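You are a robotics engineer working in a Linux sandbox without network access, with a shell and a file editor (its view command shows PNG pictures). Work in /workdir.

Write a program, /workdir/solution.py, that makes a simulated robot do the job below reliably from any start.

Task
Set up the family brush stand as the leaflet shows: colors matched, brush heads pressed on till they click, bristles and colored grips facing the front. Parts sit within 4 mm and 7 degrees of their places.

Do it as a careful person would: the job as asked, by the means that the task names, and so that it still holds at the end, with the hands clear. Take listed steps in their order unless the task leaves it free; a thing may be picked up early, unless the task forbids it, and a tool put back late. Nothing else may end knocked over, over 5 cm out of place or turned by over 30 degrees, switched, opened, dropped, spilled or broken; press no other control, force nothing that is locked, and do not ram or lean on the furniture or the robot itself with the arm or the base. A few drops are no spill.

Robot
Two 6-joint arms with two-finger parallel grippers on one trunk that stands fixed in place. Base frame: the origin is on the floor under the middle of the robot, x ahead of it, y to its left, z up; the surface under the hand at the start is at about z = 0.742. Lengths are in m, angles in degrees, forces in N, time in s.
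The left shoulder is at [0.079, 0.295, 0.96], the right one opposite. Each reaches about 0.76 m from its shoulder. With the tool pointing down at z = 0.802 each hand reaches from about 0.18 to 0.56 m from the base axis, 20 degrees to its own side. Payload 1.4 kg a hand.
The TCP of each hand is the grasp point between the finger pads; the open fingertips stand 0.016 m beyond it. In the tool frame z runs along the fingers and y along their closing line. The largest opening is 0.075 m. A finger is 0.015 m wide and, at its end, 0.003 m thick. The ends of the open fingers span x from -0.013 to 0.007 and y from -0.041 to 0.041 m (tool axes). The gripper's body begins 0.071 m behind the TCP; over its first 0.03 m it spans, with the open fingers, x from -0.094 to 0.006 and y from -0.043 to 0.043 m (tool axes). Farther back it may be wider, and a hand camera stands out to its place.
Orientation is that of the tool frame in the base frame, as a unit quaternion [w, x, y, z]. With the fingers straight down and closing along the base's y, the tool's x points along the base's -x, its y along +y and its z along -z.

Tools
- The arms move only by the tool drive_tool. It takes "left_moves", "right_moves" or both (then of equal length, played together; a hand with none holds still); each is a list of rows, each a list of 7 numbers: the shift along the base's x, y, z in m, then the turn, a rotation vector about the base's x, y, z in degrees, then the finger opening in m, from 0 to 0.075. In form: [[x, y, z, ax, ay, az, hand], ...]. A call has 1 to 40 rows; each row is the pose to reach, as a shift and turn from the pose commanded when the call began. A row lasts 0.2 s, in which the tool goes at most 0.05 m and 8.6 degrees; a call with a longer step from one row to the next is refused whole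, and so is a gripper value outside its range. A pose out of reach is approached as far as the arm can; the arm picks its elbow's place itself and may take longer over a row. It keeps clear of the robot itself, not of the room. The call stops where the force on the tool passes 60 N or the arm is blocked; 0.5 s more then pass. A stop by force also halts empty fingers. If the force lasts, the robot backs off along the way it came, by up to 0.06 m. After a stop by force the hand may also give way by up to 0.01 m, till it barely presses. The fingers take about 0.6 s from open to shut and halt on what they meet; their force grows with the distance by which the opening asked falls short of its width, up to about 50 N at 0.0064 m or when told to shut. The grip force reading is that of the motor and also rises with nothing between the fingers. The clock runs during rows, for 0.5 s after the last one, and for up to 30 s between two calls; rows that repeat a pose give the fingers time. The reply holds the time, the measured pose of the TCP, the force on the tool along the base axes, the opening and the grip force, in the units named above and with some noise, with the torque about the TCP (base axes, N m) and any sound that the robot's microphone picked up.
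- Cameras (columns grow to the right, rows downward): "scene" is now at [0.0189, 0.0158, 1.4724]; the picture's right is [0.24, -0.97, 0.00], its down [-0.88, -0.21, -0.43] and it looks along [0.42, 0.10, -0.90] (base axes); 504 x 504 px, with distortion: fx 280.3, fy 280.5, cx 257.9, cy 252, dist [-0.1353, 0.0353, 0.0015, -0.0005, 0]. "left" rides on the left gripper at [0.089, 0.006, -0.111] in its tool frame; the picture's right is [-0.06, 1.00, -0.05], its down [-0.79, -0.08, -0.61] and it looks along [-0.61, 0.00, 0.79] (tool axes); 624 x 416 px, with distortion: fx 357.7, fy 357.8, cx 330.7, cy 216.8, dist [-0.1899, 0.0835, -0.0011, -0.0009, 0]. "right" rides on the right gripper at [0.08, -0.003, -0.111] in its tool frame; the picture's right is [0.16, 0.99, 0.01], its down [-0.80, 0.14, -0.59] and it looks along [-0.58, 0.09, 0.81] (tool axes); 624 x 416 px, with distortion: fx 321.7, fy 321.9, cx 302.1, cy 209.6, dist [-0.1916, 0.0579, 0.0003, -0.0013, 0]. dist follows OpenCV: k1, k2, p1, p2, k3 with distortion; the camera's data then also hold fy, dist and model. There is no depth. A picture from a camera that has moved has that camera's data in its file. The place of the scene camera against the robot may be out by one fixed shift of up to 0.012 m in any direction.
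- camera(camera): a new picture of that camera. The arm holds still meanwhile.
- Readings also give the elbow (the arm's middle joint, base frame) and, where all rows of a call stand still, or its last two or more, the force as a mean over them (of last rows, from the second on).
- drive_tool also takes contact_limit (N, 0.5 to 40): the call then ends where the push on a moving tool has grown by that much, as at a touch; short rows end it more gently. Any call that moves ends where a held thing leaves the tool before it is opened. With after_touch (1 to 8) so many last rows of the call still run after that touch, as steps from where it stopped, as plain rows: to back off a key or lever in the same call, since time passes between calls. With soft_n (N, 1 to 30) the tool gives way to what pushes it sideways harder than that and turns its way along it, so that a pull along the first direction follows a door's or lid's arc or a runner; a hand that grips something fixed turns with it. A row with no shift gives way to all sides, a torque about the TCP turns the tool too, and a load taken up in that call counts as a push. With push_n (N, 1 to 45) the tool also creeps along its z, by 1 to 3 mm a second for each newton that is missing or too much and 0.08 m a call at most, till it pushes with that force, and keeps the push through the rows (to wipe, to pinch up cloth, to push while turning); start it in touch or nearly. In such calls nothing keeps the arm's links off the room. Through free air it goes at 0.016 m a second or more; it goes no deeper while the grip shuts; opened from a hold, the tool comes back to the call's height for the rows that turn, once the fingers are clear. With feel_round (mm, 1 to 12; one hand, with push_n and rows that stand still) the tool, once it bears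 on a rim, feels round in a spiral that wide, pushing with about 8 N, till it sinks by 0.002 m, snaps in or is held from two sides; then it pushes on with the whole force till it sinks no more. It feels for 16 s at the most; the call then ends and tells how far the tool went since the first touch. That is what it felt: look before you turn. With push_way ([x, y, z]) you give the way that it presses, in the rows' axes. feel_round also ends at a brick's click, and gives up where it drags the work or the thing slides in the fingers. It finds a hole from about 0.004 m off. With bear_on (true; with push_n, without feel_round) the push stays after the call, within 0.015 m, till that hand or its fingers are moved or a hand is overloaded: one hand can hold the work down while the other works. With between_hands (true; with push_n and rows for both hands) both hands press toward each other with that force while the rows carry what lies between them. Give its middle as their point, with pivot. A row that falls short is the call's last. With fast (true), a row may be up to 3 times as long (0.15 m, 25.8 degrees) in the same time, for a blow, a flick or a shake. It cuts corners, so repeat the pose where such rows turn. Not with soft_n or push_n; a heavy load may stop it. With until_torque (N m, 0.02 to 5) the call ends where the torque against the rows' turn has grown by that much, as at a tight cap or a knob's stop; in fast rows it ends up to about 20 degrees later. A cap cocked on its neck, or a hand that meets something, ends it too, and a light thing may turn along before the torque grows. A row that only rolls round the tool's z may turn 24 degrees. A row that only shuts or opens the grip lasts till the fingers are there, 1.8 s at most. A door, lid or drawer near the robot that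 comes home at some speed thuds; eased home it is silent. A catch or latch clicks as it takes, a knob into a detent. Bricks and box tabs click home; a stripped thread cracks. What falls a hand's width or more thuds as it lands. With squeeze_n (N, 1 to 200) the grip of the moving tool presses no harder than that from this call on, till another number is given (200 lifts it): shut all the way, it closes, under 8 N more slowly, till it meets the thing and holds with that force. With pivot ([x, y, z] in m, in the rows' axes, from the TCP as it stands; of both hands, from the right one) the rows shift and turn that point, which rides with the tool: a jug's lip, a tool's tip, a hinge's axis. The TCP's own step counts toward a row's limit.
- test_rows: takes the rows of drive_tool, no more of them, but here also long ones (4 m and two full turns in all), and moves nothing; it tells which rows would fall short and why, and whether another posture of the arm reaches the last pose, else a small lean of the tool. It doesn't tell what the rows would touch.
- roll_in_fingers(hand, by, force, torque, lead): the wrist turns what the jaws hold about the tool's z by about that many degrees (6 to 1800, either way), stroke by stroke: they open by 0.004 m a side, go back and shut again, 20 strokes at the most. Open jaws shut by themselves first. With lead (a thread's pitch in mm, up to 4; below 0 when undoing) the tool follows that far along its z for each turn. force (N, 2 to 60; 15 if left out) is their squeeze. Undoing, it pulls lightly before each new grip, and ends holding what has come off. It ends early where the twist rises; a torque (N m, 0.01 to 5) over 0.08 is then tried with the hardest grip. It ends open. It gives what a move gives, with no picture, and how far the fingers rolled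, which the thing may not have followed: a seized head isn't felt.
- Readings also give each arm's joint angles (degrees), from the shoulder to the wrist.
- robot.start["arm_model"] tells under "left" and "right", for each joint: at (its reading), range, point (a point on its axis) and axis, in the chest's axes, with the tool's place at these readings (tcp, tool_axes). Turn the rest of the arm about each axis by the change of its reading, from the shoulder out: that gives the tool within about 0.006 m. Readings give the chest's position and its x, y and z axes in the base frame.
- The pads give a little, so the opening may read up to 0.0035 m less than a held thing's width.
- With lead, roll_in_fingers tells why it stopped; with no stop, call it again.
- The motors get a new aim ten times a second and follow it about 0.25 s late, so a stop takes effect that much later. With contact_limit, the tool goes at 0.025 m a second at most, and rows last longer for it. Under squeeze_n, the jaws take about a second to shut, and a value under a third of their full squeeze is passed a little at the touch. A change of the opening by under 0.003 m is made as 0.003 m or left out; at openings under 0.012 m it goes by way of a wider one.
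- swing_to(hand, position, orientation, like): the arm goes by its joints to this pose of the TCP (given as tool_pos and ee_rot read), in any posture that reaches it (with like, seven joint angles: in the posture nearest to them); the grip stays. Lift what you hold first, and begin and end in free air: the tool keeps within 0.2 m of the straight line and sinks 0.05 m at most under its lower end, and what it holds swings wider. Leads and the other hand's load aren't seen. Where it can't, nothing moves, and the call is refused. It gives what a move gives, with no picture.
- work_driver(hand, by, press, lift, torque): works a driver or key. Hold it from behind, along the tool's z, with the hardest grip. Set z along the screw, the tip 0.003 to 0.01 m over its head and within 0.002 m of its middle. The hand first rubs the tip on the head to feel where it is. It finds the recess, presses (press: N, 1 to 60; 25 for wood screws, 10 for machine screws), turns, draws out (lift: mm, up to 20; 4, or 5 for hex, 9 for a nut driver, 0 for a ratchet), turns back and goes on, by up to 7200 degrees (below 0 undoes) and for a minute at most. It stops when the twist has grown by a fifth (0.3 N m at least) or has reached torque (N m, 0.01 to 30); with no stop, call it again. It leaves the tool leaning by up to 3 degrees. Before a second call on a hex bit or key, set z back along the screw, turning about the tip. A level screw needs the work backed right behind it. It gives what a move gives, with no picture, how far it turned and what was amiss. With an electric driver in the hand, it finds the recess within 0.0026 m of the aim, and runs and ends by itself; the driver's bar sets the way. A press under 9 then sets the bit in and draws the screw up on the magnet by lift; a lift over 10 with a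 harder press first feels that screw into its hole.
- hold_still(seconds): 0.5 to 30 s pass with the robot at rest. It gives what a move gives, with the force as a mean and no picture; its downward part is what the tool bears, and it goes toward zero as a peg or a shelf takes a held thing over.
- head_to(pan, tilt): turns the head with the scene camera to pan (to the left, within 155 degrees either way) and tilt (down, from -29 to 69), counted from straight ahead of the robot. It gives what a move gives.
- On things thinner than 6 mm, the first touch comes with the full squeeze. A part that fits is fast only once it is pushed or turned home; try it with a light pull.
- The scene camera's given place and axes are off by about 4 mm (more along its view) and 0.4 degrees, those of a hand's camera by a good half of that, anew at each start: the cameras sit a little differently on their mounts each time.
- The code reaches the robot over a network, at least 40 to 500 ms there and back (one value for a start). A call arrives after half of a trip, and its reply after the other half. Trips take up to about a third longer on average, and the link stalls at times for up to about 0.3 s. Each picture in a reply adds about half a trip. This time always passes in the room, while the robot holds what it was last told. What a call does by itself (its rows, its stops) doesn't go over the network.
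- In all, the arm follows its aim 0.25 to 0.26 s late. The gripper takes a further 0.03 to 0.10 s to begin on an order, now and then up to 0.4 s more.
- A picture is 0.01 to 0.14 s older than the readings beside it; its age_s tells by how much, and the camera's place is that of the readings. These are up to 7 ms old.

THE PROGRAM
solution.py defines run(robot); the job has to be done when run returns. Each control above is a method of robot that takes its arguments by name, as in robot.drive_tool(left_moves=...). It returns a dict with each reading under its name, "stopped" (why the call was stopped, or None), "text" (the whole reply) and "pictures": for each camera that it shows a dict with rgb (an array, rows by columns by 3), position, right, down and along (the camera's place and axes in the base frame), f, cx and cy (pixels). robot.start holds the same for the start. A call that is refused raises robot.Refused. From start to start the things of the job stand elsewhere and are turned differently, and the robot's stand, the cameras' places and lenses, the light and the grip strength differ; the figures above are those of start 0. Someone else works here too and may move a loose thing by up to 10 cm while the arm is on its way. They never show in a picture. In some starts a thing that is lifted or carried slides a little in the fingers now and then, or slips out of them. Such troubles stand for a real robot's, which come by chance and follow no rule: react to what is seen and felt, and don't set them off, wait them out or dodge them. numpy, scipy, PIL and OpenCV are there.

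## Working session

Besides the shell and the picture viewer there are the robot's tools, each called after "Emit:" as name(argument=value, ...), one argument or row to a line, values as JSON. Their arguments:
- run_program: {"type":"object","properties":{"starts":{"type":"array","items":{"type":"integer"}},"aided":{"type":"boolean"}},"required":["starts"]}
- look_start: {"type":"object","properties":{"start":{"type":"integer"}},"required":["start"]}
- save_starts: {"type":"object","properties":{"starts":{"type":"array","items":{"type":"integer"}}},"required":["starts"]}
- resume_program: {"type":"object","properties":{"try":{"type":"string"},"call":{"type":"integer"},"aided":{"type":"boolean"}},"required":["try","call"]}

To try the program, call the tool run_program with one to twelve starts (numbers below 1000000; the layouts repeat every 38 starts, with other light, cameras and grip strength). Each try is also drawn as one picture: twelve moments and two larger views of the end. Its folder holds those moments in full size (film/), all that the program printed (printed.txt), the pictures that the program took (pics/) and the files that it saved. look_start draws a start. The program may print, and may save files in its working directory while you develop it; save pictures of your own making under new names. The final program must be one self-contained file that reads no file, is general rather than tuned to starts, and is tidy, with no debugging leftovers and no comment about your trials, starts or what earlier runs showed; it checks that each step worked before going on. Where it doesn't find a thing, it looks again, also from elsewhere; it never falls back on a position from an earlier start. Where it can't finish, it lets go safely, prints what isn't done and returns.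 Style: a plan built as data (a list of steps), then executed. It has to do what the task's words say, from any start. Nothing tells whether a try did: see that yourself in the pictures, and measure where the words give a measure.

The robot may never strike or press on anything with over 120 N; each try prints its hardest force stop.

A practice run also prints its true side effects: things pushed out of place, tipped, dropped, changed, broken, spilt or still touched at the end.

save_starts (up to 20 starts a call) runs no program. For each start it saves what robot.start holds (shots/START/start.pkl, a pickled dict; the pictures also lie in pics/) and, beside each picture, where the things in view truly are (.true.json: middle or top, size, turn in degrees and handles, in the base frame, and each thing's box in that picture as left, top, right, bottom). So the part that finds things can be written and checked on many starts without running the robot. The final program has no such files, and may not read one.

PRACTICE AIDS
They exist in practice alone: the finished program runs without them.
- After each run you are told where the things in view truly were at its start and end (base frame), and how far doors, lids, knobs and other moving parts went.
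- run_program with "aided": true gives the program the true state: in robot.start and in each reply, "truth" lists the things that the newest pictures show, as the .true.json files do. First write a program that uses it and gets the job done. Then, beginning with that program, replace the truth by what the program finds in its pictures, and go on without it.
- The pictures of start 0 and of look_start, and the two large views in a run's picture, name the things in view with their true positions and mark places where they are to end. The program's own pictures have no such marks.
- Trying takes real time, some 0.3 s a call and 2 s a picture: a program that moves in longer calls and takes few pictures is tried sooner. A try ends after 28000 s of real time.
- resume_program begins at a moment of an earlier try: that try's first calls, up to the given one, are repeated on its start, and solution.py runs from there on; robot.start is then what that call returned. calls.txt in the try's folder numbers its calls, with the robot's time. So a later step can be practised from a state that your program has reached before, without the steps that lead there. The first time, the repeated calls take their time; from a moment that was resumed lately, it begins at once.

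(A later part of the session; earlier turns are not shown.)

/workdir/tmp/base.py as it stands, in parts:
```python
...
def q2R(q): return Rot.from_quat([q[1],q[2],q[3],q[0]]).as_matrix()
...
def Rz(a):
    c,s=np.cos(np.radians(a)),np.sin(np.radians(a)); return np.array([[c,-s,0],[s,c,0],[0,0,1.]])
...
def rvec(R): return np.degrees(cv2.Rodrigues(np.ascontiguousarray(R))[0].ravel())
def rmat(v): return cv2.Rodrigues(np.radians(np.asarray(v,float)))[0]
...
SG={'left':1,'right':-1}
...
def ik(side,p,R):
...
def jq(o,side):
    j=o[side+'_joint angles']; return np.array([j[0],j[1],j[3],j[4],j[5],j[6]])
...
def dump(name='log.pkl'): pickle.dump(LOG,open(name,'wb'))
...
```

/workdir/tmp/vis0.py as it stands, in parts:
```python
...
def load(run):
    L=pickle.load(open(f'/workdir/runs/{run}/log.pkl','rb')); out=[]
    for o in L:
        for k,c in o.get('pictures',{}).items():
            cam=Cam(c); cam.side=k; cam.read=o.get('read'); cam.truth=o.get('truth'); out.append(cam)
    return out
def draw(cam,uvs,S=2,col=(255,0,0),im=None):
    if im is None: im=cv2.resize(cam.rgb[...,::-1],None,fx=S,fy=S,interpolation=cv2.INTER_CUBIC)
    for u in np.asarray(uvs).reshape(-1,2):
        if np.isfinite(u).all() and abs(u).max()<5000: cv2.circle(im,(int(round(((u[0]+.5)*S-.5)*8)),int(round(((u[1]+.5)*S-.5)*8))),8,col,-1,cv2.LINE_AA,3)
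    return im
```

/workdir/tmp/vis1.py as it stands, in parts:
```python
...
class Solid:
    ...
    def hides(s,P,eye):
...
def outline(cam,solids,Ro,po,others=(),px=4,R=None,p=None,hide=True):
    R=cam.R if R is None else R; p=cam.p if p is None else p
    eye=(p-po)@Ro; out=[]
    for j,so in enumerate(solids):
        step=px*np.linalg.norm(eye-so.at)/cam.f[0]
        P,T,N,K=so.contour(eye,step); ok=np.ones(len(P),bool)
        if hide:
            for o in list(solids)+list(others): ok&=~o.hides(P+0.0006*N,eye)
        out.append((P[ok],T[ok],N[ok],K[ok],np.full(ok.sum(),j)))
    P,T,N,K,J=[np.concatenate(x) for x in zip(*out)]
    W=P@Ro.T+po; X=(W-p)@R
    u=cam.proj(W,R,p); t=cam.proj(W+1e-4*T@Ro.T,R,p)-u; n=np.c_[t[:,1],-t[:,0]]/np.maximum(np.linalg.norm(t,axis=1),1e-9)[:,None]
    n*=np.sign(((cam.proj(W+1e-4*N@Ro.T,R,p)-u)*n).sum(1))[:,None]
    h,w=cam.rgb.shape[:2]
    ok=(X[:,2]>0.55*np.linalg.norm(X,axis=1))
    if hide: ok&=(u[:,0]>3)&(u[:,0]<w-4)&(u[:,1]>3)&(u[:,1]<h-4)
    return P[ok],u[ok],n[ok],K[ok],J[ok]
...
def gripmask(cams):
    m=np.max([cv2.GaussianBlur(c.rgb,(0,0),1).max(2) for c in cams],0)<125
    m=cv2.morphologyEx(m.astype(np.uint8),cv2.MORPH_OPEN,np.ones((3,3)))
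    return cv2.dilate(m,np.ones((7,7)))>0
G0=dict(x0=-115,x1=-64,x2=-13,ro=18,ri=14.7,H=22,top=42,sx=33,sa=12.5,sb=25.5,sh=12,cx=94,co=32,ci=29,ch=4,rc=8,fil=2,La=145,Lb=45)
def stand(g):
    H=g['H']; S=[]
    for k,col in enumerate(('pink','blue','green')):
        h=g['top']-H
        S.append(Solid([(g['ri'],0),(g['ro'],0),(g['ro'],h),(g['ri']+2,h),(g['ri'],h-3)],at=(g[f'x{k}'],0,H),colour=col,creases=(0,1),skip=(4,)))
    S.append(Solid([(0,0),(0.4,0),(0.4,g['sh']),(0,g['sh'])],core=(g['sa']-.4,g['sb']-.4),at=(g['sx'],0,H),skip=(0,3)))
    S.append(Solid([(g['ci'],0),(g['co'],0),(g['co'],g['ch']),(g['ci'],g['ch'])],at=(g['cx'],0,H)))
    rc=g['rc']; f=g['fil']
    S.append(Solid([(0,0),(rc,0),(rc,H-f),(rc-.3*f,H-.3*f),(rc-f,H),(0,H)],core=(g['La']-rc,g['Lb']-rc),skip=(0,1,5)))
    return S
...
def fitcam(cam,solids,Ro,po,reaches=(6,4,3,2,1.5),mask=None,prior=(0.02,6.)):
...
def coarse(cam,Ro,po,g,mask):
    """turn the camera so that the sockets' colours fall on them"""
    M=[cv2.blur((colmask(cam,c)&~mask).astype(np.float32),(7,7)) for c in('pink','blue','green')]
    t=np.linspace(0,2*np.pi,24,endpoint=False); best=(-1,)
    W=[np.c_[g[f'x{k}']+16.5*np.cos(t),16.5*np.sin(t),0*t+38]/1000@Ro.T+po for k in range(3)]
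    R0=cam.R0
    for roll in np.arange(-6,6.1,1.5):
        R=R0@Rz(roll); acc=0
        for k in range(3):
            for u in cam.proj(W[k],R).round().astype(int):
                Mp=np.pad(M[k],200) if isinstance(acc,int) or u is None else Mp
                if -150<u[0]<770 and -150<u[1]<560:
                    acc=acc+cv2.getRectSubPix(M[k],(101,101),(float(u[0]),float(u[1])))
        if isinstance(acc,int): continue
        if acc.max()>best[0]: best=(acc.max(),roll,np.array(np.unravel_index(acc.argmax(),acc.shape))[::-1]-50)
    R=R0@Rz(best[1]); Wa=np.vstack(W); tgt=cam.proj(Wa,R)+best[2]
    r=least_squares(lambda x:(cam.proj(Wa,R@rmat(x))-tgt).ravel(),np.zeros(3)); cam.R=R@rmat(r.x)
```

View /workdir/tmp/a.png

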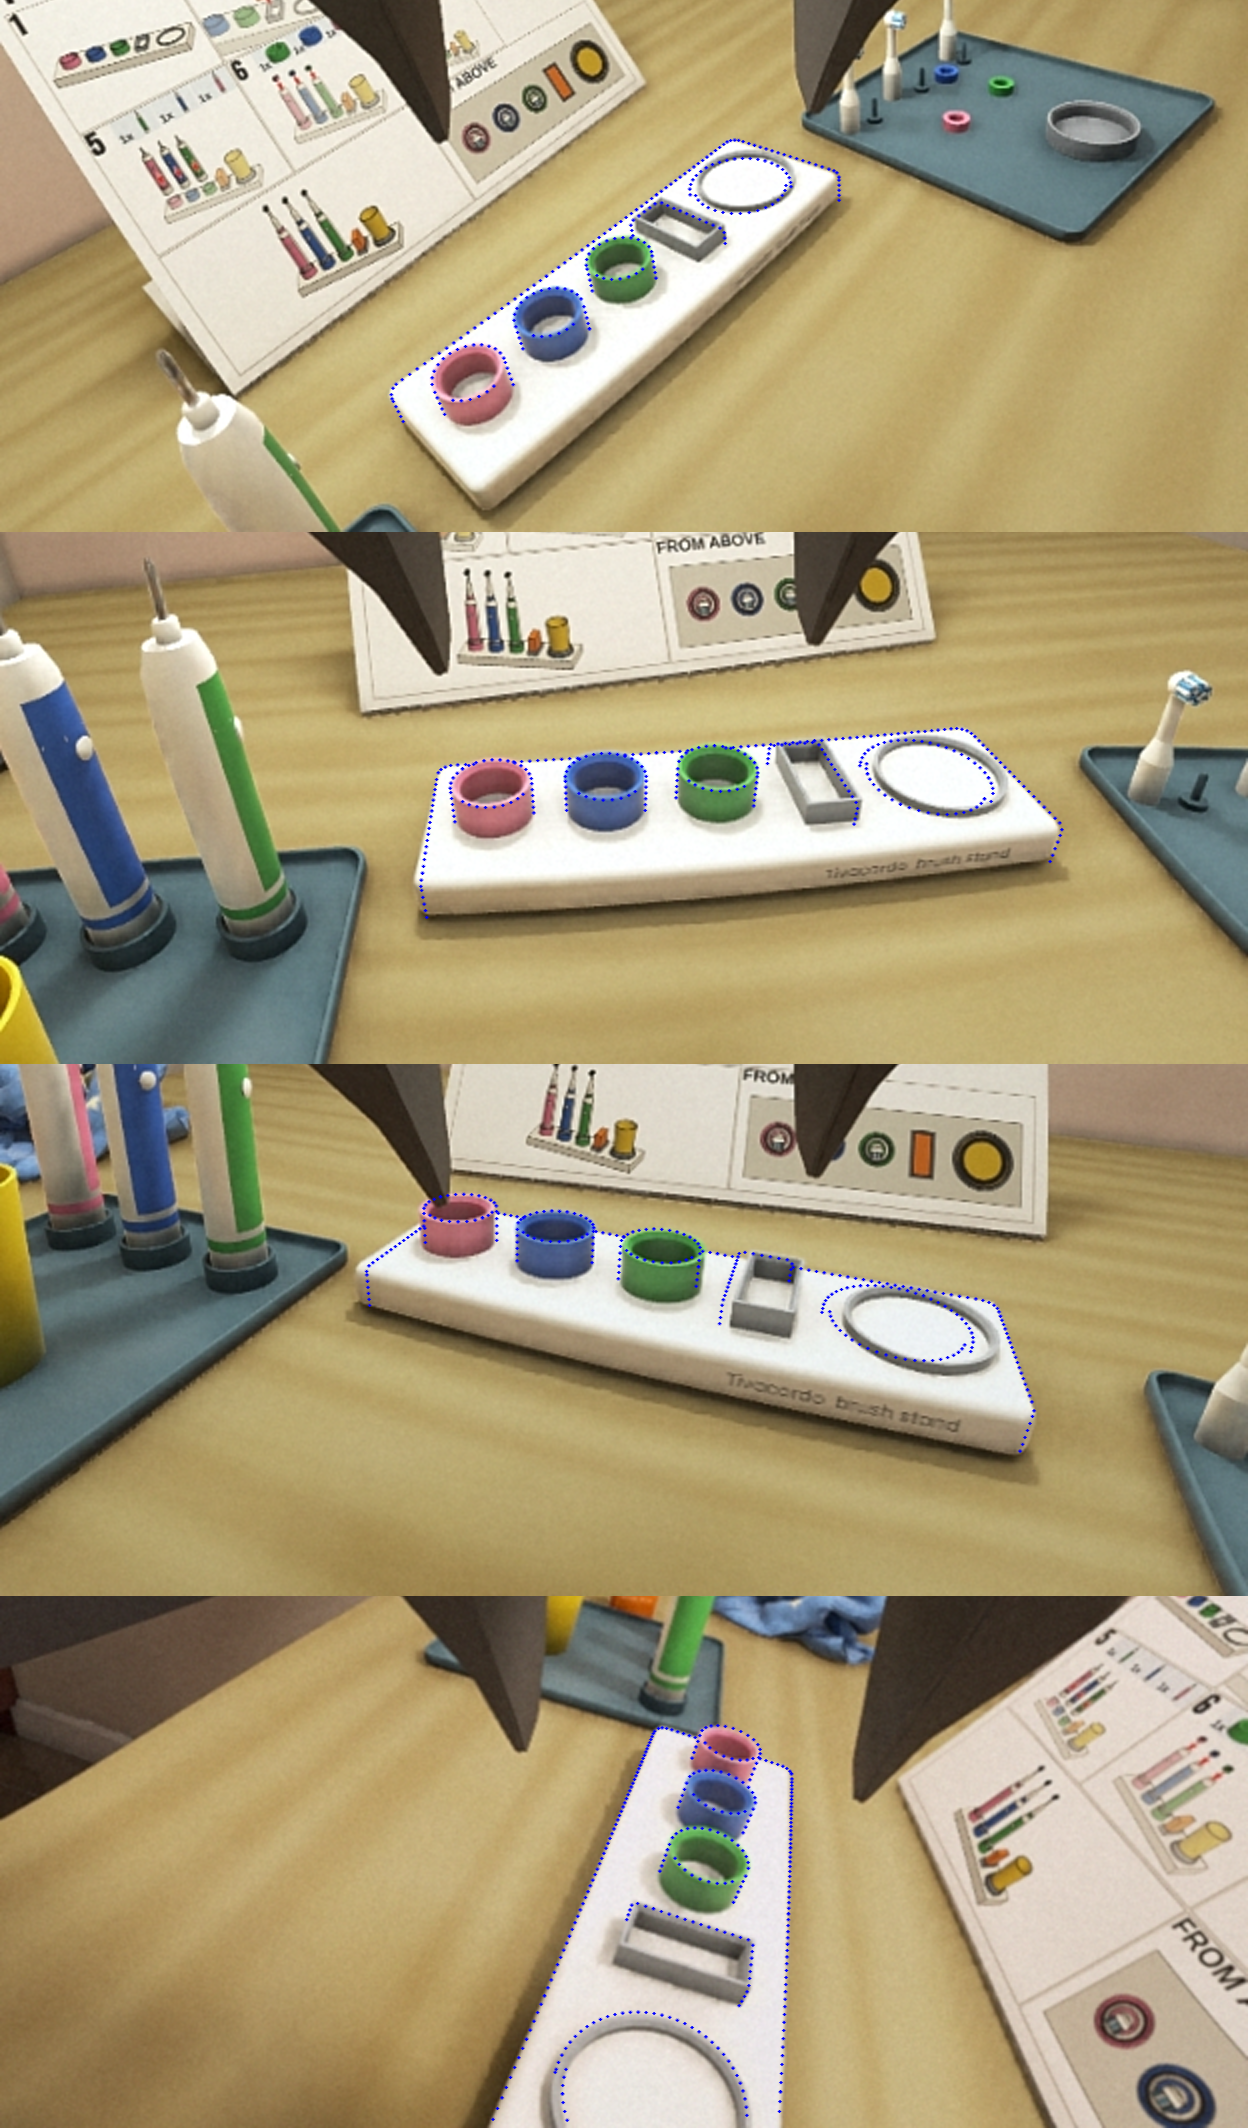

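```bash
cd /workdir/tmp; python3 - <<'E'
s=open('vis1.py').read()
s=s.replace("for o in list(solids)+list(others): ok&=~o.hides(P+0.0006*N,eye)","Q=P+0.0006*N; Q[:,2]=np.maximum(Q[:,2],P[:,2]+0.0005*(N[:,2]<-0.1))\n            for o in list(solids)+list(others): ok&=~o.hides(Q,eye)")
s=s.replace("x0=-115,x1=-64,x2=-13,ro=18,ri=14.7,H=22,top=42,sx=33,sa=12.5,sb=25.5,sh=12,cx=94,","y=2,sy=2,cy=2,x0=-115,x1=-65,x2=-15,ro=18,ri=14.7,H=22,top=42,sx=35,sa=12.5,sb=25.5,sh=12,cx=100,")
s=s.replace("at=(g[f'x{k}'],0,H),colour=col,creases=(0,1),skip=(4,)","at=(g[f'x{k}'],g['y'],H),colour=col,creases=(0,1),skip=(3,4,)").replace("at=(g['sx'],0,H)","at=(g['sx'],g['sy'],H)").replace("at=(g['cx'],0,H)","at=(g['cx'],g['cy'],H)").replace("skip=(0,1,5)","skip=(0,5)")
open('vis1.py','w').write(s)
E
cat > t4.py <<'E'
from vis1 import *
C=[]
for run in ('006_start0','006_start5','006_start9','006_start11'):
    L=[c for c in load(run) if c.side!='scene']
    st=[t for t in L[0].truth if 'stand' in t['name']][0]
    M={s:gripmask([c for c in L if c.side==s]) for s in SG}
    for c in L: c.Ro=Rz(st['yaw']); c.po=np.array([*st['centre'][:2],st['foot_top_z'][0]]); c.mask=M[c.side]; c.run=run
    C+=L
g=dict(G0); S=stand(g)
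for c in C:
    coarse(c,c.Ro,c.po,g,c.mask); c.q=fitcam(c,S,c.Ro,c.po,(8,6,4,3),mask=c.mask)
keys=[k for k in g if k not in('La','top')]
for it in range(6):
    use=sorted(C,key=lambda c:-c.q[0]*c.q[2])[:100:2]
    A=np.zeros((len(keys),)*2); b=np.zeros(len(keys)); Ss=[stand({**g,k:g[k]+0.1}) for k in keys]
    for c in use:
        def res(S,R,p):
            _,u,n,_,J=outline(c,S,c.Ro,c.po,px=2,R=R,p=p,hide=False); e=np.zeros(len(c.m))
            for j in set(c.J):
                a=c.J==j; i=cKDTree(u[J==j]).query(c.m[a])[1]; e[a]=((u[J==j][i]-c.m[a])*n[J==j][i]).sum(1)
            return e
        e=res(S,c.R,c.p); Jg=np.array([(res(s,c.R,c.p)-e)/0.1 for s in Ss]).T
        Jc=np.array([(res(S,rmat(x[3:]*.2)@c.R,c.p+x[:3]/1000)-e)/0.1 for x in np.eye(6)*0.1]).T
        w=1/(1+(e/(1.0 if it<3 else 0.5))**2)*(np.abs(Jg).max(1)<4)*(np.abs(Jc).max(1)<5); w=np.sqrt(w)
        Jg*=w[:,None]; Jc*=w[:,None]; e=e*w
        Q=np.linalg.qr(Jc)[0]; Jg-=Q@(Q.T@Jg); A+=Jg.T@Jg; b+=Jg.T@e
    d=-np.linalg.solve(A+np.eye(len(keys))*1,b)
    for k,x in zip(keys,d): g[k]+=x
    S=stand(g); print({k:round(float(v),2) for k,v in g.items()})
    for c in C: c.q=fitcam(c,S,c.Ro,c.po,(4,3,2) if it<3 else (3,1.5),mask=c.mask)
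    print(np.median([c.q for c in C],0))
pickle.dump((g,[(c.R,c.p) for c in C]),open('stand.pkl','wb'))
ims=[draw(c,outline(c,S,c.Ro,c.po)[1],3)[::-1,::-1][500:1100,200:1700] for c in use[:30:10]]
cv2.imwrite('a.png',np.vstack(ims))
E
time python3 t4.py
```

```text
{'y': 1.78, 'sy': 1.67, 'cy': 1.64, 'x0': -114.94, 'x1': -64.59, 'x2': -13.69, 'ro': 18.0, 'ri': 14.84, 'H': 22.29, 'top': 42.0, 'sx': 35.95, 'sa': 12.47, 'sb': 25.58, 'sh': 11.77, 'cx': 100.93, 'co': 31.95, 'ci': 29.18, 'ch': 3.62, 'rc': 7.18, 'fil': 2.13, 'La': 145.0, 'Lb': 44.87}
[  0.5837   0.4357 411.    ]
{'y': 1.53, 'sy': 1.38, 'cy': 1.36, 'x0': -115.06, 'x1': -64.37, 'x2': -12.72, 'ro': 18.01, 'ri': 14.93, 'H': 22.65, 'top': 42.0, 'sx': 36.55, 'sa': 12.46, 'sb': 25.71, 'sh': 11.51, 'cx': 101.52, 'co': 31.98, 'ci': 29.23, 'ch': 3.39, 'rc': 6.59, 'fil': 2.23, 'La': 145.0, 'Lb': 44.82}
[  0.6065   0.4125 416.    ]
{'y': 1.32, 'sy': 1.18, 'cy': 1.12, 'x0': -115.0, 'x1': -63.86, 'x2': -11.69, 'ro': 18.05, 'ri': 15.0, 'H': 22.89, 'top': 42.0, 'sx': 37.34, 'sa': 12.44, 'sb': 25.77, 'sh': 11.39, 'cx': 102.26, 'co': 32.01, 'ci': 29.27, 'ch': 3.16, 'rc': 6.1, 'fil': 2.36, 'La': 145.0, 'Lb': 44.71}
[  0.632    0.3851 421.5   ]
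{'y': 1.17, 'sy': 1.04, 'cy': 0.96, 'x0': -114.92, 'x1': -63.4, 'x2': -11.06, 'ro': 18.09, 'ri': 14.99, 'H': 23.1, 'top': 42.0, 'sx': 37.85, 'sa': 12.42, 'sb': 25.77, 'sh': 11.2, 'cx': 102.8, 'co': 32.08, 'ci': 29.23, 'ch': 2.82, 'rc': 5.87, 'fil': 2.64, 'La': 145.0, 'Lb': 44.68}
[  0.6675   0.341  413.    ]
{'y': 1.07, 'sy': 0.97, 'cy': 0.86, 'x0': -114.75, 'x1': -62.96, 'x2': -10.54, 'ro': 18.13, 'ri': 14.96, 'H': 23.27, 'top': 42.0, 'sx': 38.28, 'sa': 12.4, 'sb': 25.76, 'sh': 11.12, 'cx': 103.25, 'co': 32.12, 'ci': 29.21, 'ch': 2.62, 'rc': 5.74, 'fil': 2.73, 'La': 145.0, 'Lb': 44.64}
[  0.6887   0.3263 415.    ]
{'y': 0.93, 'sy': 0.87, 'cy': 0.76, 'x0': -114.4, 'x1': -62.49, 'x2': -10.09, 'ro': 18.13, 'ri': 14.92, 'H': 23.39, 'top': 42.0, 'sx': 38.63, 'sa': 12.4, 'sb': 25.7, 'sh': 11.06, 'cx': 103.57, 'co': 32.12, 'ci': 29.18, 'ch': 2.47, 'rc': 5.76, 'fil': 2.95, 'La': 145.0, 'Lb': 44.62}
[  0.6992   0.3205 413.    ]
real	1m36.573s
user	1m35.842s
sys	0m1.071s
```

View /workdir/tmp/a.png

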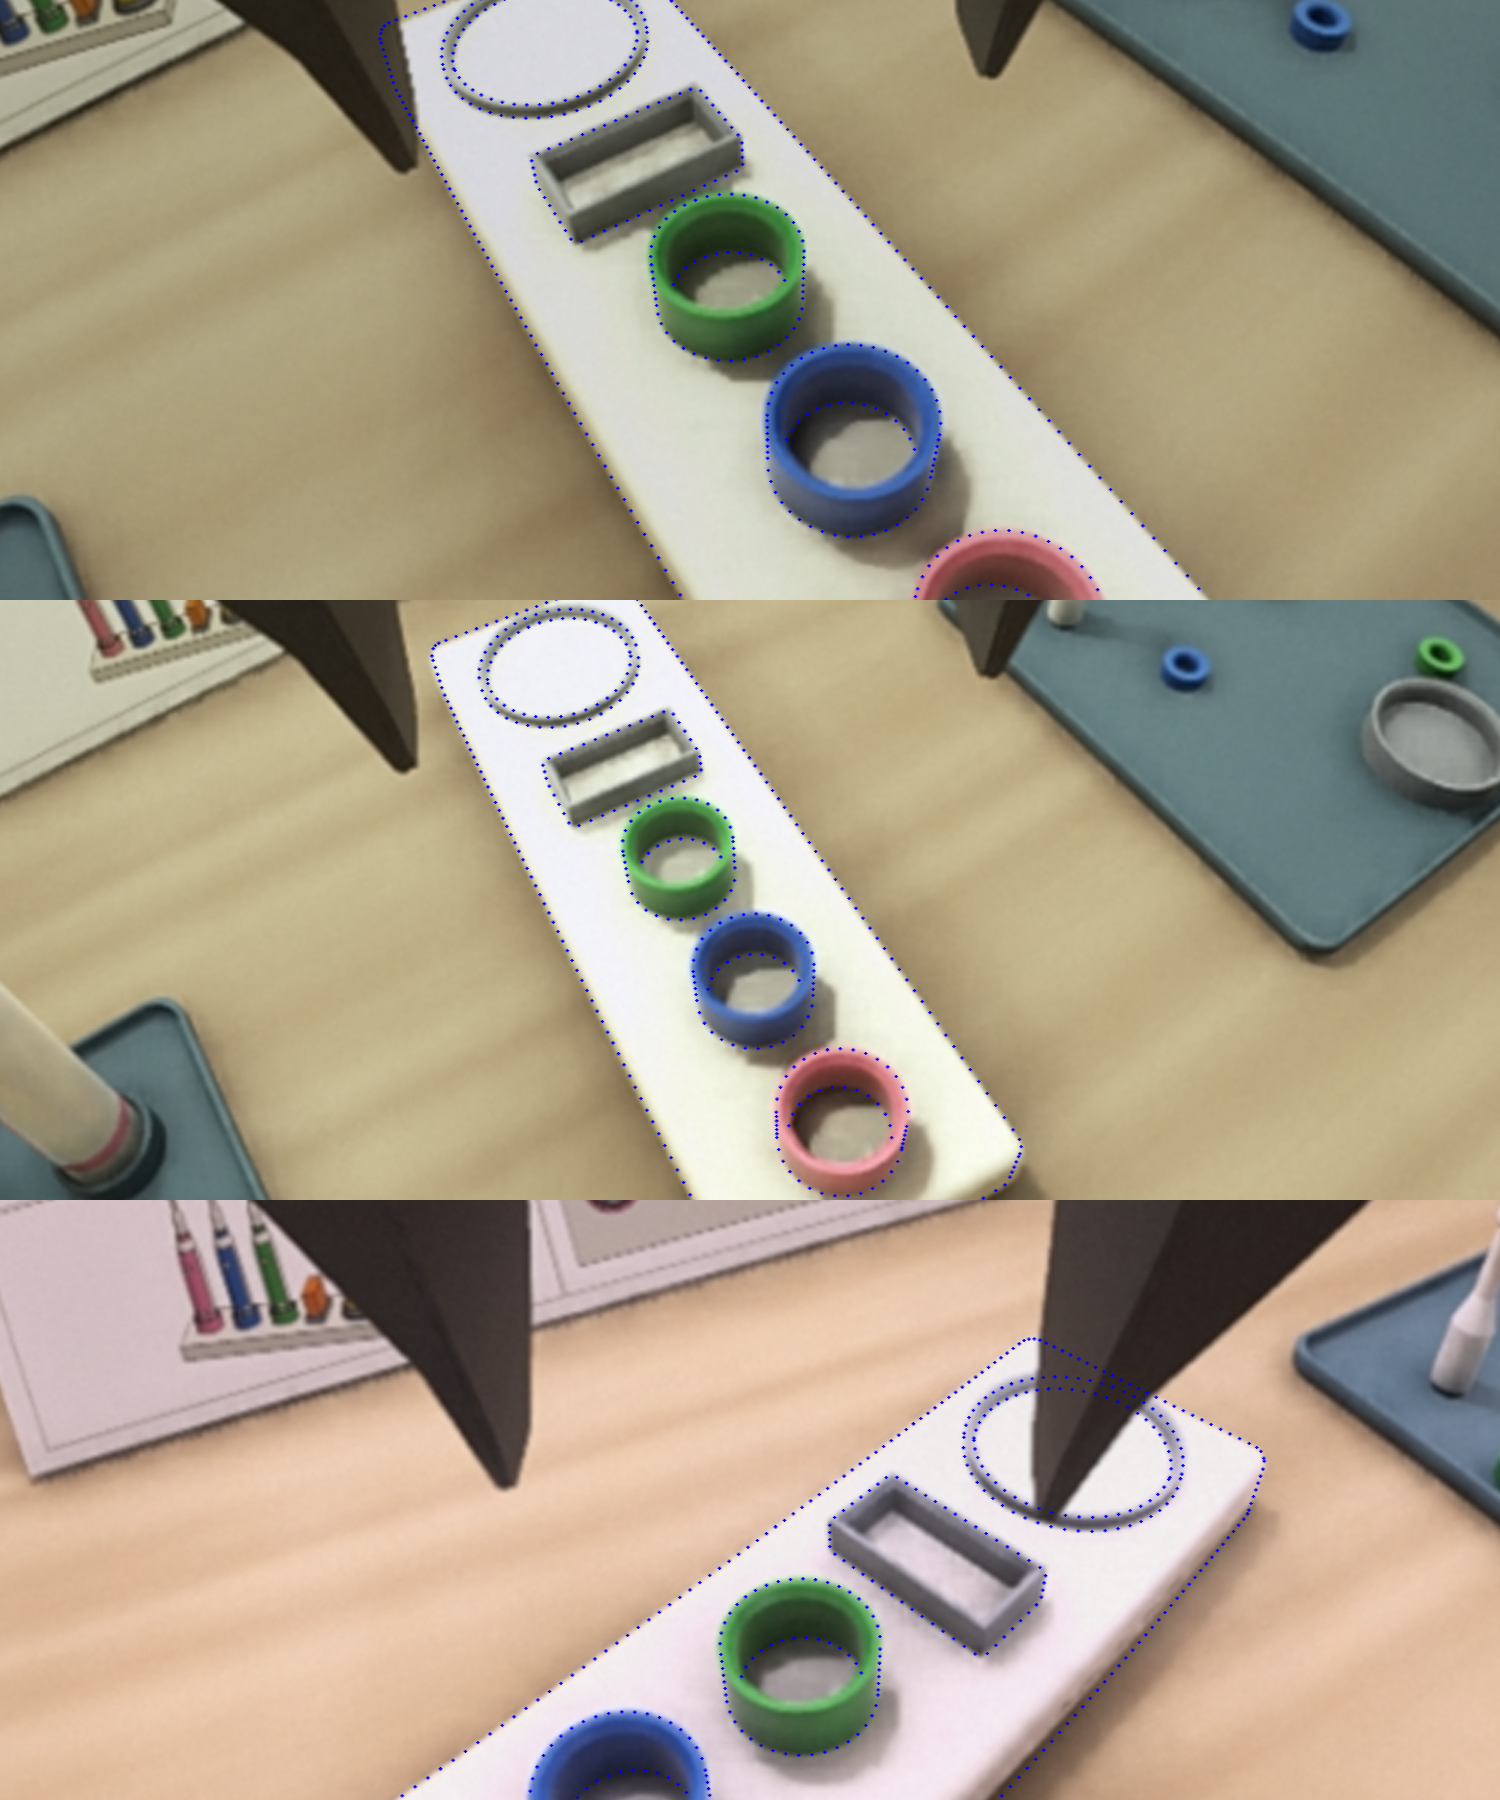

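```bash
cd /workdir/tmp; python3 - <<'E'
s=open('vis1.py').read()
import re
s=re.sub(r"G0=dict\(.*\)\n","G0=dict(y=0,sy=0,cy=0,x0=-112,x1=-60,x2=-8,ro=18,ri=15,H=24,top=42,sx=40,sa=12.5,sb=25.5,sh=10,cx=105,co=32,ci=29,ch=2,rc=6,fil=3,fb=2,La=145,Lb=45)\n",s)
s=s.replace("[(0,0),(rc,0),(rc,H-f)","[(0,0),(rc-g['fb'],0),(rc-.3*g['fb'],.3*g['fb']),(rc,g['fb']),(rc,H-f)").replace("skip=(0,5)","skip=(0,7)").replace("g[f'x{k}']+16.5*np.cos(t)","g[f'x{k}']+16.5*np.cos(t)")
open('vis1.py','w').write(s)
s=open('t4.py').read()
s=s.replace("if k not in('La','top')","if k not in('La','top','y','sy','cy')").replace("range(6):\n    use","range(8):\n    use").replace("g[k]+=x","g[k]+=1.5*x")
open('t4.py','w').write(s)
E
time python3 t4.py
```

```text
{'y': 0.0, 'sy': 0.0, 'cy': 0.0, 'x0': -112.35, 'x1': -60.22, 'x2': -8.07, 'ro': 18.11, 'ri': 14.88, 'H': 24.17, 'top': 42.0, 'sx': 40.24, 'sa': 12.3, 'sb': 25.5, 'sh': 10.9, 'cx': 104.54, 'co': 32.09, 'ci': 28.83, 'ch': 1.87, 'rc': 5.84, 'fil': 3.94, 'fb': 6.59, 'La': 145.0, 'Lb': 44.77}
[  0.8215   0.2041 435.5   ]
{'y': 0.0, 'sy': 0.0, 'cy': 0.0, 'x0': -112.19, 'x1': -60.11, 'x2': -8.1, 'ro': 18.06, 'ri': 14.78, 'H': 23.98, 'top': 42.0, 'sx': 40.0, 'sa': 12.33, 'sb': 25.59, 'sh': 10.61, 'cx': 104.16, 'co': 32.04, 'ci': 28.7, 'ch': 1.91, 'rc': 6.41, 'fil': 4.45, 'fb': 7.29, 'La': 145.0, 'Lb': 44.91}
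[  0.8346   0.1886 429.5   ]
{'y': 0.0, 'sy': 0.0, 'cy': 0.0, 'x0': -112.12, 'x1': -60.02, 'x2': -7.98, 'ro': 18.08, 'ri': 14.83, 'H': 23.92, 'top': 42.0, 'sx': 40.01, 'sa': 12.33, 'sb': 25.44, 'sh': 10.78, 'cx': 104.21, 'co': 31.9, 'ci': 28.81, 'ch': 2.17, 'rc': 6.52, 'fil': 4.46, 'fb': 7.67, 'La': 145.0, 'Lb': 44.96}
[  0.8313   0.1906 410.    ]
{'y': 0.0, 'sy': 0.0, 'cy': 0.0, 'x0': -112.17, 'x1': -60.08, 'x2': -8.06, 'ro': 18.11, 'ri': 14.78, 'H': 23.95, 'top': 42.0, 'sx': 40.0, 'sa': 12.33, 'sb': 25.48, 'sh': 10.73, 'cx': 104.18, 'co': 31.93, 'ci': 28.67, 'ch': 2.08, 'rc': 6.45, 'fil': 4.62, 'fb': 7.63, 'La': 145.0, 'Lb': 44.96}
[  0.8355   0.1824 392.5   ]
{'y': 0.0, 'sy': 0.0, 'cy': 0.0, 'x0': -112.12, 'x1': -60.09, 'x2': -8.09, 'ro': 18.15, 'ri': 14.67, 'H': 24.14, 'top': 42.0, 'sx': 39.98, 'sa': 12.41, 'sb': 25.51, 'sh': 10.56, 'cx': 104.12, 'co': 31.93, 'ci': 28.61, 'ch': 1.99, 'rc': 6.57, 'fil': 4.78, 'fb': 7.01, 'La': 145.0, 'Lb': 44.94}
[  0.8333   0.1748 404.    ]
{'y': 0.0, 'sy': 0.0, 'cy': 0.0, 'x0': -112.12, 'x1': -60.11, 'x2': -8.11, 'ro': 18.12, 'ri': 14.7, 'H': 24.09, 'top': 42.0, 'sx': 39.97, 'sa': 12.39, 'sb': 25.52, 'sh': 10.56, 'cx': 104.09, 'co': 31.97, 'ci': 28.59, 'ch': 2.01, 'rc': 6.61, 'fil': 4.81, 'fb': 7.44, 'La': 145.0, 'Lb': 44.97}
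[  0.8402   0.1762 393.    ]
{'y': 0.0, 'sy': 0.0, 'cy': 0.0, 'x0': -112.14, 'x1': -60.14, 'x2': -8.15, 'ro': 18.13, 'ri': 14.69, 'H': 24.11, 'top': 42.0, 'sx': 39.94, 'sa': 12.39, 'sb': 25.46, 'sh': 10.59, 'cx': 104.09, 'co': 31.92, 'ci': 28.65, 'ch': 2.08, 'rc': 6.5, 'fil': 4.74, 'fb': 6.98, 'La': 145.0, 'Lb': 44.9}
[  0.838    0.1735 392.    ]
{'y': 0.0, 'sy': 0.0, 'cy': 0.0, 'x0': -112.15, 'x1': -60.13, 'x2': -8.15, 'ro': 18.14, 'ri': 14.67, 'H': 24.16, 'top': 42.0, 'sx': 39.97, 'sa': 12.43, 'sb': 25.53, 'sh': 10.58, 'cx': 104.06, 'co': 31.97, 'ci': 28.59, 'ch': 2.07, 'rc': 6.48, 'fil': 4.94, 'fb': 6.96, 'La': 145.0, 'Lb': 44.93}
[  0.8388   0.1701 393.    ]
real	1m43.037s
user	1m42.532s
sys	0m0.979s
```

```bash
cd /workdir/tmp; cat > t5.py <<'E'
from vis1 import *
g=dict(y=0,sy=0,cy=0,x0=-112,x1=-60,x2=-8,ro=18.1,ri=14.6,H=24,top=42,sx=40,sa=12.45,sb=25.5,sh=10.6,cx=104,co=32,ci=28.6,ch=2,rc=6.5,fil=5,fb=6.4,La=145,Lb=45)
S=stand(g); poses=pickle.load(open('stand.pkl','rb'))[1]; k=0; D=[]
for run in ('006_start0','006_start5','006_start9','006_start11'):
    L=[c for c in load(run) if c.side!='scene']
    st=[t for t in L[0].truth if 'stand' in t['name']][0]
    M={s:gripmask([c for c in L if c.side==s]) for s in SG}
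    Ro=Rz(st['yaw']); po=np.array([*st['centre'][:2],st['foot_top_z'][0]])
    for c in L:
        c.R,c.p=poses[k]; k+=1
        q=fitcam(c,S,Ro,po,(3,2,1.5),mask=M[c.side],prior=(0.1,30))
        s=c.side; p=np.array(c.read[s+'_tool_pos']); R=q2R(c.read[s+'_ee_rot'])
        D.append(dict(run=run,side=s,q=q,R=c.R,p=c.p,R0=c.R0,p0=c.p0,tp=p,tR=R,read=c.read,Ro=Ro,po=po,m=c.m))
pickle.dump(D,open('poses.pkl','wb'))
E
python3 t5.py; cat > t6.py <<'E'
from vis1 import *
D=pickle.load(open('poses.pkl','rb'))
for run in ('006_start0','006_start9'):
  for s in SG:
    print(run,s)
    L=[d for d in D if d['run']==run and d['side']==s]
    cp=np.array([d['tR'].T@(d['p0']-d['tp']) for d in L]); cr=np.array([rvec(d['tR'].T@d['R0']@(L[0]['tR'].T@L[0]['R0']).T) for d in L]); print('cam in tool',cp.mean(0),cp.std(0)*1000,cr.std(0))
    for d in L[:16]:
        E=d['R']@d['R0'].T; tp=d['p']+E@(d['tp']-d['p0']); q=jq(d['read'],s)
        qq=ik(s,tp,E@d['tR'])
        print(f"{d['q'][0]:.2f}",'q',q.round(0),'dp',((tp-d['tp'])*1000).round(1),'dr',rvec(E).round(1),'tool',(d['tR'].T@rvec(E)).round(1),'dq',None if qq is None else (qq-q).round(1))
E
python3 t6.py
```

```text
006_start0 left
cam in tool [ 0.0894  0.0039 -0.1112] [0.1969 0.2106 0.1902] [0.0324 0.0656 0.0478]
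0.89 q [ 24. -18. 120.  47.  91. -16.] dp [  1.2   7.4 -11.4] dr [1.6 3.4 1. ] tool [ 0.5  3.8 -0.8] dq [-1.6  3.  -0.8  1.6 -0.2 -0.5]
0.74 q [ 34. -19. 125.  43.  99.  19.] dp [  1.9  12.5 -14.2] dr [2.  3.1 0.6] tool [-1.4  3.4  0.1] dq [-2.7  2.3  0.5  0.5 -1.  -1.9]
0.70 q [ 20. -33. 146.  30.  90.  -1.] dp [ -0.9   6.7 -17.1] dr [1.1 2.9 0.7] tool [-0.4  3.1 -0.5] dq [-1.6  3.4  1.2 -1.4 -0.4 -0.8]
0.64 q [ 52. -12. 144.  23. 124.  74.] dp [  2.9  17.1 -19. ] dr [2.7 1.4 0.4] tool [-2.6  0.1  1.6] dq [-3.   1.9  2.8 -3.5 -0.5 -3.1]
0.65 q [ 52. -12. 144.  21. 124.  72.] dp [  2.5  15.9 -18. ] dr [ 2.6  1.5 -0. ] tool [-2.3  0.4  1.8] dq [-2.8  1.7  2.6 -3.2 -0.8 -3.4]
0.84 q [ 22.  38.  62.  76.  91. -19.] dp [ 2.8  8.6 -5.5] dr [1.5 3.8 0.7] tool [ 1.3  3.9 -0.7] dq [-1.2  5.  -6.7  5.7  0.  -0.5]
0.83 q [24. 42. 54. 81. 92. 25.] dp [-0.1 11.7 -6.4] dr [1.4 3.4 0.9] tool [-1.5  3.4 -0.8] dq [-1.5  3.3 -3.8  4.2 -0.1 -0.5]
0.68 q [ 21. -38. 147.  28.  90.   8.] dp [ -1.    6.  -17.7] dr [1.2 3.  0.7] tool [-1.   3.2 -0.5] dq [-1.5  3.   1.3 -1.  -0.4 -0.6]
0.70 q [ 34.   8. 106.  49. 106.  70.] dp [ -0.9  13.2 -12.1] dr [1.8 3.  0.7] tool [-3.4  1.2  0.2] dq [-1.9  1.7  0.1  1.4 -0.4 -1.1]
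0.70 q [ 36.   8. 108.  46. 107.  71.] dp [ -0.3  13.5 -13.2] dr [1.9 3.2 0.7] tool [-3.5  1.3  0.4] dq [-2.   2.1 -0.   1.3 -0.5 -1.1]
0.72 q [ 32.  -8. 125.  33. 104.  29.] dp [  1.3  11.7 -13.9] dr [1.8 3.2 0.3] tool [-1.8  3.1  0.6] dq [-2.2  2.6 -0.1  0.6 -1.  -1.7]
0.82 q [ 25.  34.  76.  60. 102.  32.] dp [-1.5 11.3 -7.6] dr [1.4 3.2 0.5] tool [-1.9  3.   0.3] dq [-1.3  2.4 -2.   3.  -0.2 -0.8]
0.73 q [ 44.  -7. 125.  40. 107.  49.] dp [  0.6  15.8 -14.9] dr [2.4 2.4 0.7] tool [-2.8  1.9  0.4] dq [-2.5  1.5  1.4 -0.1 -0.4 -1.9]
0.90 q [ 19.  27.  81.  63.  83. -61.] dp [ 2.9  5.4 -8.5] dr [1.3 3.8 0.7] tool [ 3.4  2.  -1.2] dq [-0.8  4.5 -5.1  4.6 -0.  -0.1]
0.90 q [ 19.  27.  80.  63.  83. -62.] dp [ 3.3  7.8 -8.6] dr [1.4 3.6 1. ] tool [ 3.2  2.  -1.5] dq [-1.1  4.4 -4.8  4.3  0.1 -0.2]
0.74 q [ 29.  16. 102.  45. 103.  13.] dp [  2.   13.4 -10.1] dr [1.6 3.5 0.7] tool [-0.9  3.8  0.1] dq [-2.1  3.  -1.9  2.5 -0.5 -1.3]
006_start0 right
cam in tool [ 0.08   -0.003  -0.1103] [0.2194 0.2535 0.1949] [0.0521 0.0495 0.051 ]
0.87 q [ 36.  36.  78.  41.  70. -59.] dp [-1.1 -6.8 -5.3] dr [-2.1  2.5 -0.7] tool [-2.2  1.9  1.6] dq [-0.5  2.  -3.   4.3  0.2  0.1]
0.85 q [ 25.  35.  61.  67.  63. -38.] dp [ 0.3 -2.5  0.4] dr [-1.6  3.5 -0.5] tool [-1.9  2.6  2.2] dq [-0.3  4.5 -7.9  7.   0.   0.2]
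0.89 q [45. 36. 66. 57. 85. 10.] dp [-0.2 -3.9 -2.7] dr [-2.2  1.9 -0.7] tool [0.9 2.7 0.8] dq [-0.3  2.5 -3.9  4.3  0.2  0.2]
0.86 q [ 42.  30.  86.  34.  84. -32.] dp [-2.2 -5.6 -6.5] dr [-2.2  2.  -0.6] tool [-1.2  2.8  0.7] dq [-0.2  1.7 -2.   3.4  0.4  0.1]
0.84 q [ 43.  30.  86.  37.  84. -32.] dp [-0.5 -7.2 -5.8] dr [-2.   2.1 -0.8] tool [-1.1  2.6  1. ] dq [-0.5  1.6 -1.9  3.2  0.2  0.3]
0.75 q [ 62.  58.  36.  74. 115.  78.] dp [ 4.9 -8.4 -8.5] dr [-2.3  0.3 -0.8] tool [ 2.4 -0.5 -0.4] dq [-0.6  1.7 -1.4  1.7  0.9 -0.1]
0.83 q [ 54.  35.  66.  60. 100.  24.] dp [-0.7 -4.1 -5.9] dr [-2.5  1.3 -0.7] tool [1.8 2.3 0. ] dq [-0.1  2.3 -2.8  3.3  0.7  0.4]
0.82 q [ 35.  52.  44.  67.  70. -40.] dp [-0.4 -6.2 -2.9] dr [-1.9  2.7 -0.8] tool [-1.6  2.4  1.8] dq [-0.5  4.5 -8.3  7.   0.1  0.2]
0.79 q [ 42.   2. 130.   4.  85. -29.] dp [-2.2 -5.7 -6.7] dr [-2.2  2.1 -0.8] tool [-0.8  3.   0.7] dq [-0.3  1.  -1.1  3.   0.5  0.2]
0.80 q [ 42.   0. 131.   4.  84. -27.] dp [-2.8 -4.7 -6.1] dr [-2.5  2.1 -0.8] tool [-0.7  3.2  0.6] dq [ 0.2  1.2 -1.4  3.5  1.   0.3]
0.75 q [ 19.  12. 120.  14.  54. -28.] dp [-2.8 -5.1  0.4] dr [-1.1  2.9 -0.8] tool [-0.5  2.1  2.3] dq [-0.6  0.7 -2.   4.3  0.1  0.2]
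0.86 q [ 42.  29.  89.  26.  76. -45.] dp [-0.6 -6.3 -6. ] dr [-2.3  2.4 -0.5] tool [-1.9  2.5  1.1] dq [-0.4  1.7 -2.8  4.3  0.2 -0.1]
0.60 q [ 60.  17. 110.  17. 115.  47.] dp [  3.   -6.5 -11. ] dr [-2.4  0.7 -0.2] tool [ 2.   1.  -1.2] dq [-0.6  1.6 -0.5  1.   0.3 -0.7]
0.67 q [ 50.  12. 126.  -3.  99.  34.] dp [  0.5  -3.8 -10.1] dr [-2.3  1.1 -0.8] tool [ 2.3  1.5 -0.3] dq [ 0.1  1.7 -1.   2.   1.2  0.2]
0.68 q [ 50.  12. 126.  -3.  99.  34.] dp [ 0.9 -3.6 -9.7] dr [-2.2  1.2 -0.8] tool [ 2.1  1.6 -0.2] dq [-0.1  1.7 -1.2  2.   1.   0.3]
0.64 q [ 59.  34.  81.  40. 110.  33.] dp [ 3.9 -6.5 -6.9] dr [-2.3  1.2 -0.7] tool [ 1.8  1.9 -0.3] dq [-0.8  1.9 -2.1  2.7  0.2 -0.1]
006_start9 left
cam in tool [ 0.0857  0.0091 -0.1103] [0.2073 0.1856 0.2947] [0.0707 0.0379 0.0502]
0.92 q [ 19.   4. 101.  58.  77. -24.] dp [ 1.8  5.8 -0. ] dr [ 2.5  1.1 -1.7] tool [-0.4  2.7  1.7] dq [-0.1  1.9 -2.6  2.9  1.6 -2.2]
0.90 q [33. 20. 76. 73. 90.  8.] dp [2.3 3.6 1.3] dr [ 3.2  0.7 -1.9] tool [-2.2  2.   2.3] dq [ 0.5  2.4 -3.6  3.5  2.  -1.8]
0.92 q [ 21.  17.  87.  60.  78. -52.] dp [ 1.3  3.  -1.2] dr [ 2.6  1.2 -2. ] tool [1.2 2.6 2. ] dq [ 0.3  2.1 -2.8  3.1  1.5 -2.3]
0.87 q [ 48.   6.  99.  61. 103.  38.] dp [ 3.4  8.2 -1.4] dr [ 3.1 -0.1 -1.7] tool [-2.4  0.3  2.7] dq [-0.3  1.1 -0.9  1.6  1.7 -2.5]
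0.87 q [ 49.   4. 102.  61. 106.  41.] dp [ 3.4  8.5 -1.3] dr [ 3.2 -0.1 -1.7] tool [-2.4  0.2  2.7] dq [-0.2  0.9 -0.6  1.4  1.8 -2.5]
0.89 q [ 34.  40.  49.  83.  90. -30.] dp [1.9 1.1 1.4] dr [ 3.3  0.7 -2.1] tool [-0.6  3.1  2.4] dq [ 0.8  4.  -6.9  5.3  2.3 -1.7]
0.79 q [30. 30. 80. 55. 88.  2.] dp [ 0.5  3.6 -2.3] dr [ 2.9  0.6 -2. ] tool [-1.7  2.   2.4] dq [ 0.4  1.8 -2.3  2.6  1.7 -2.1]
0.89 q [ 25.  30.  69.  70.  79. -55.] dp [ 1.1  2.  -1.4] dr [ 2.6  1.  -2.1] tool [1.1 2.7 2. ] dq [ 0.4  2.4 -3.5  3.4  1.6 -2.1]
0.84 q [ 38.  29.  83.  56. 102.  46.] dp [ 1.6  6.9 -3.4] dr [ 3.   0.3 -1.8] tool [-2.4 -0.2  2.6] dq [ 0.   1.2 -1.2  1.5  1.8 -2.2]
0.84 q [ 38.  29.  80.  59. 102.  45.] dp [ 1.5  6.3 -2.2] dr [ 2.9  0.2 -1.7] tool [-2.3 -0.2  2.5] dq [ 0.1  1.2 -1.4  1.7  1.8 -2.1]
0.90 q [ 27.  12.  92.  59.  85. -27.] dp [ 1.1  3.8 -1. ] dr [ 2.7  0.8 -2. ] tool [-0.3  2.6  2.3] dq [ 0.4  1.7 -2.1  2.5  1.7 -2. ]
0.85 q [ 33.  -8. 127.  30.  90.  -0.] dp [ 1.5  7.2 -3.1] dr [ 3.   0.5 -1.3] tool [-1.2  2.   2.3] dq [-0.3  1.3 -1.   1.7  1.1 -2.5]
0.89 q [ 16. -20. 129.  40.  74. -21.] dp [ 0.9  5.8 -1. ] dr [ 2.7  1.1 -1.6] tool [-0.2  2.7  1.9] dq [-0.2  1.8 -1.9  2.6  1.  -2.8]
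0.76 q [ 58.  12. 113.  38. 126.  67.] dp [ 3.4  7.8 -1.4] dr [ 3.9 -0.3 -1.5] tool [-1.9 -1.1  3.6] dq [-0.2  1.  -0.6  1.1  1.8 -2.9]
0.80 q [ 59.  14. 111.  39. 129.  69.] dp [ 4.6  7.6 -1. ] dr [ 4.  -0.4 -1.4] tool [-1.9 -1.3  3.6] dq [-0.4  1.1 -0.8  1.   1.8 -3. ]
0.79 q [  2.  -6. 133.  29.  56. -22.] dp [ 0.3  4.9 -1.9] dr [ 2.1  1.3 -1.8] tool [-0.1  2.8  1.3] dq [-0.   1.9 -2.5  3.5  1.1 -3. ]
006_start9 right
cam in tool [ 0.0851 -0.0139 -0.109 ] [0.2186 0.1737 0.1909] [0.0458 0.0481 0.0479]
0.73 q [ 41.  54.  45.  65. 100.  45.] dp [-6.6  5.5  1.3] dr [ 1.3 -1.5  0.2] tool [-1.4 -1.4  0.2] dq [ 0.9 -3.5  6.5 -4.8  0.3  0.7]
0.93 q [ 43.  27.  70.  64.  90. -23.] dp [-3.   1.9  3.9] dr [ 1.5 -1.   0.1] tool [ 0.3 -1.8 -0. ] dq [ 0.3 -2.   2.3 -2.  -0.2  0.3]
0.72 q [ 36.  51.  54.  62.  73. -47.] dp [-3.6  0.1  2. ] dr [ 1.6 -1.6  0. ] tool [ 1.3 -1.8 -0.6] dq [ 0.2 -4.   7.1 -5.5 -0.3  0.2]
0.74 q [ 41.   8. 115.  26.  85.  17.] dp [-6.3 -0.3  6.9] dr [ 1.3 -1.2  0.6] tool [-1.  -1.6 -0.6] dq [ 0.4 -2.8  2.2 -1.1 -0.3  0.1]
0.75 q [ 41.   8. 114.  28.  87.  17.] dp [-6.1 -0.2  7.3] dr [ 1.4 -1.2  0.6] tool [-1.  -1.5 -0.5] dq [ 0.4 -2.7  1.9 -1.  -0.4 -0.1]
0.71 q [ 33.  48.  57.  60.  66. -38.] dp [-3.7  0.5  2.4] dr [ 1.5 -1.7  0. ] tool [ 1.1 -1.8 -0.9] dq [ 0.2 -3.8  6.4 -5.1 -0.2  0.2]
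0.78 q [ 48.  46.  63.  58. 116.  80.] dp [-5.8  5.5 -0.2] dr [ 1.6 -1.1  0. ] tool [-1.7 -0.1  0.9] dq [ 0.9 -2.   3.8 -3.3 -0.   1.1]
0.69 q [ 28.  27.  95.  32.  65. -17.] dp [-5.7 -0.2  3.2] dr [ 1.5 -2.   0.1] tool [ 0.3 -2.2 -1. ] dq [ 0.2 -2.9  4.4 -3.9 -0.4  0.2]
0.85 q [42. 32. 62. 68. 90.  2.] dp [-4.   4.9  4.5] dr [ 1.1 -1.   0.3] tool [-0.3 -1.5 -0.2] dq [ 0.8 -1.5  1.6 -1.5 -0.   0.6]
0.89 q [42. 34. 60. 70. 92.  6.] dp [-4.   4.3  3.9] dr [ 1.3 -1.   0.2] tool [-0.5 -1.6 -0.1] dq [ 0.7 -1.7  1.9 -1.8 -0.2  0.6]
0.74 q [ 33.  18.  98.  41.  70. -55.] dp [-3.2 -1.1  3.4] dr [ 1.9 -1.7  0.4] tool [ 1.4 -2.  -1. ] dq [-0.3 -2.8  3.7 -3.3 -1.  -0.3]
0.81 q [ 46.  48.  51.  70. 104.  80.] dp [-5.4  5.6  1.4] dr [ 1.8 -1.4 -0.1] tool [-2.2 -0.1  0.7] dq [ 0.9 -3.   5.4 -4.4  0.   1.1]
0.75 q [ 20. -19. 141.  18.  65. -37.] dp [-4.  -5.6  5. ] dr [ 1.7 -2.1  1.2] tool [ 0.2 -2.6 -1.4] dq [-2.1 -3.2  2.1 -0.5 -2.8 -2.1]
0.83 q [43. 44. 61. 58. 93. 28.] dp [-6.   2.2  2.5] dr [ 1.9 -1.4  0.1] tool [-1.4 -1.8  0.2] dq [ 0.6 -3.4  5.7 -4.5 -0.2  0.7]
0.81 q [42. 44. 64. 57. 93. 28.] dp [-7.   3.9  1.9] dr [ 1.7 -1.3  0.2] tool [-1.3 -1.7  0. ] dq [ 0.8 -3.   5.  -3.9 -0.1  0.7]
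0.75 q [ 57.  43.  65.  65. 116.  85.] dp [-7.3  6.4 -1.6] dr [ 1.9 -0.9 -0.1] tool [-1.8  0.   1.1] dq [ 1.1 -1.7  3.4 -3.3 -0.1  1.4]
```

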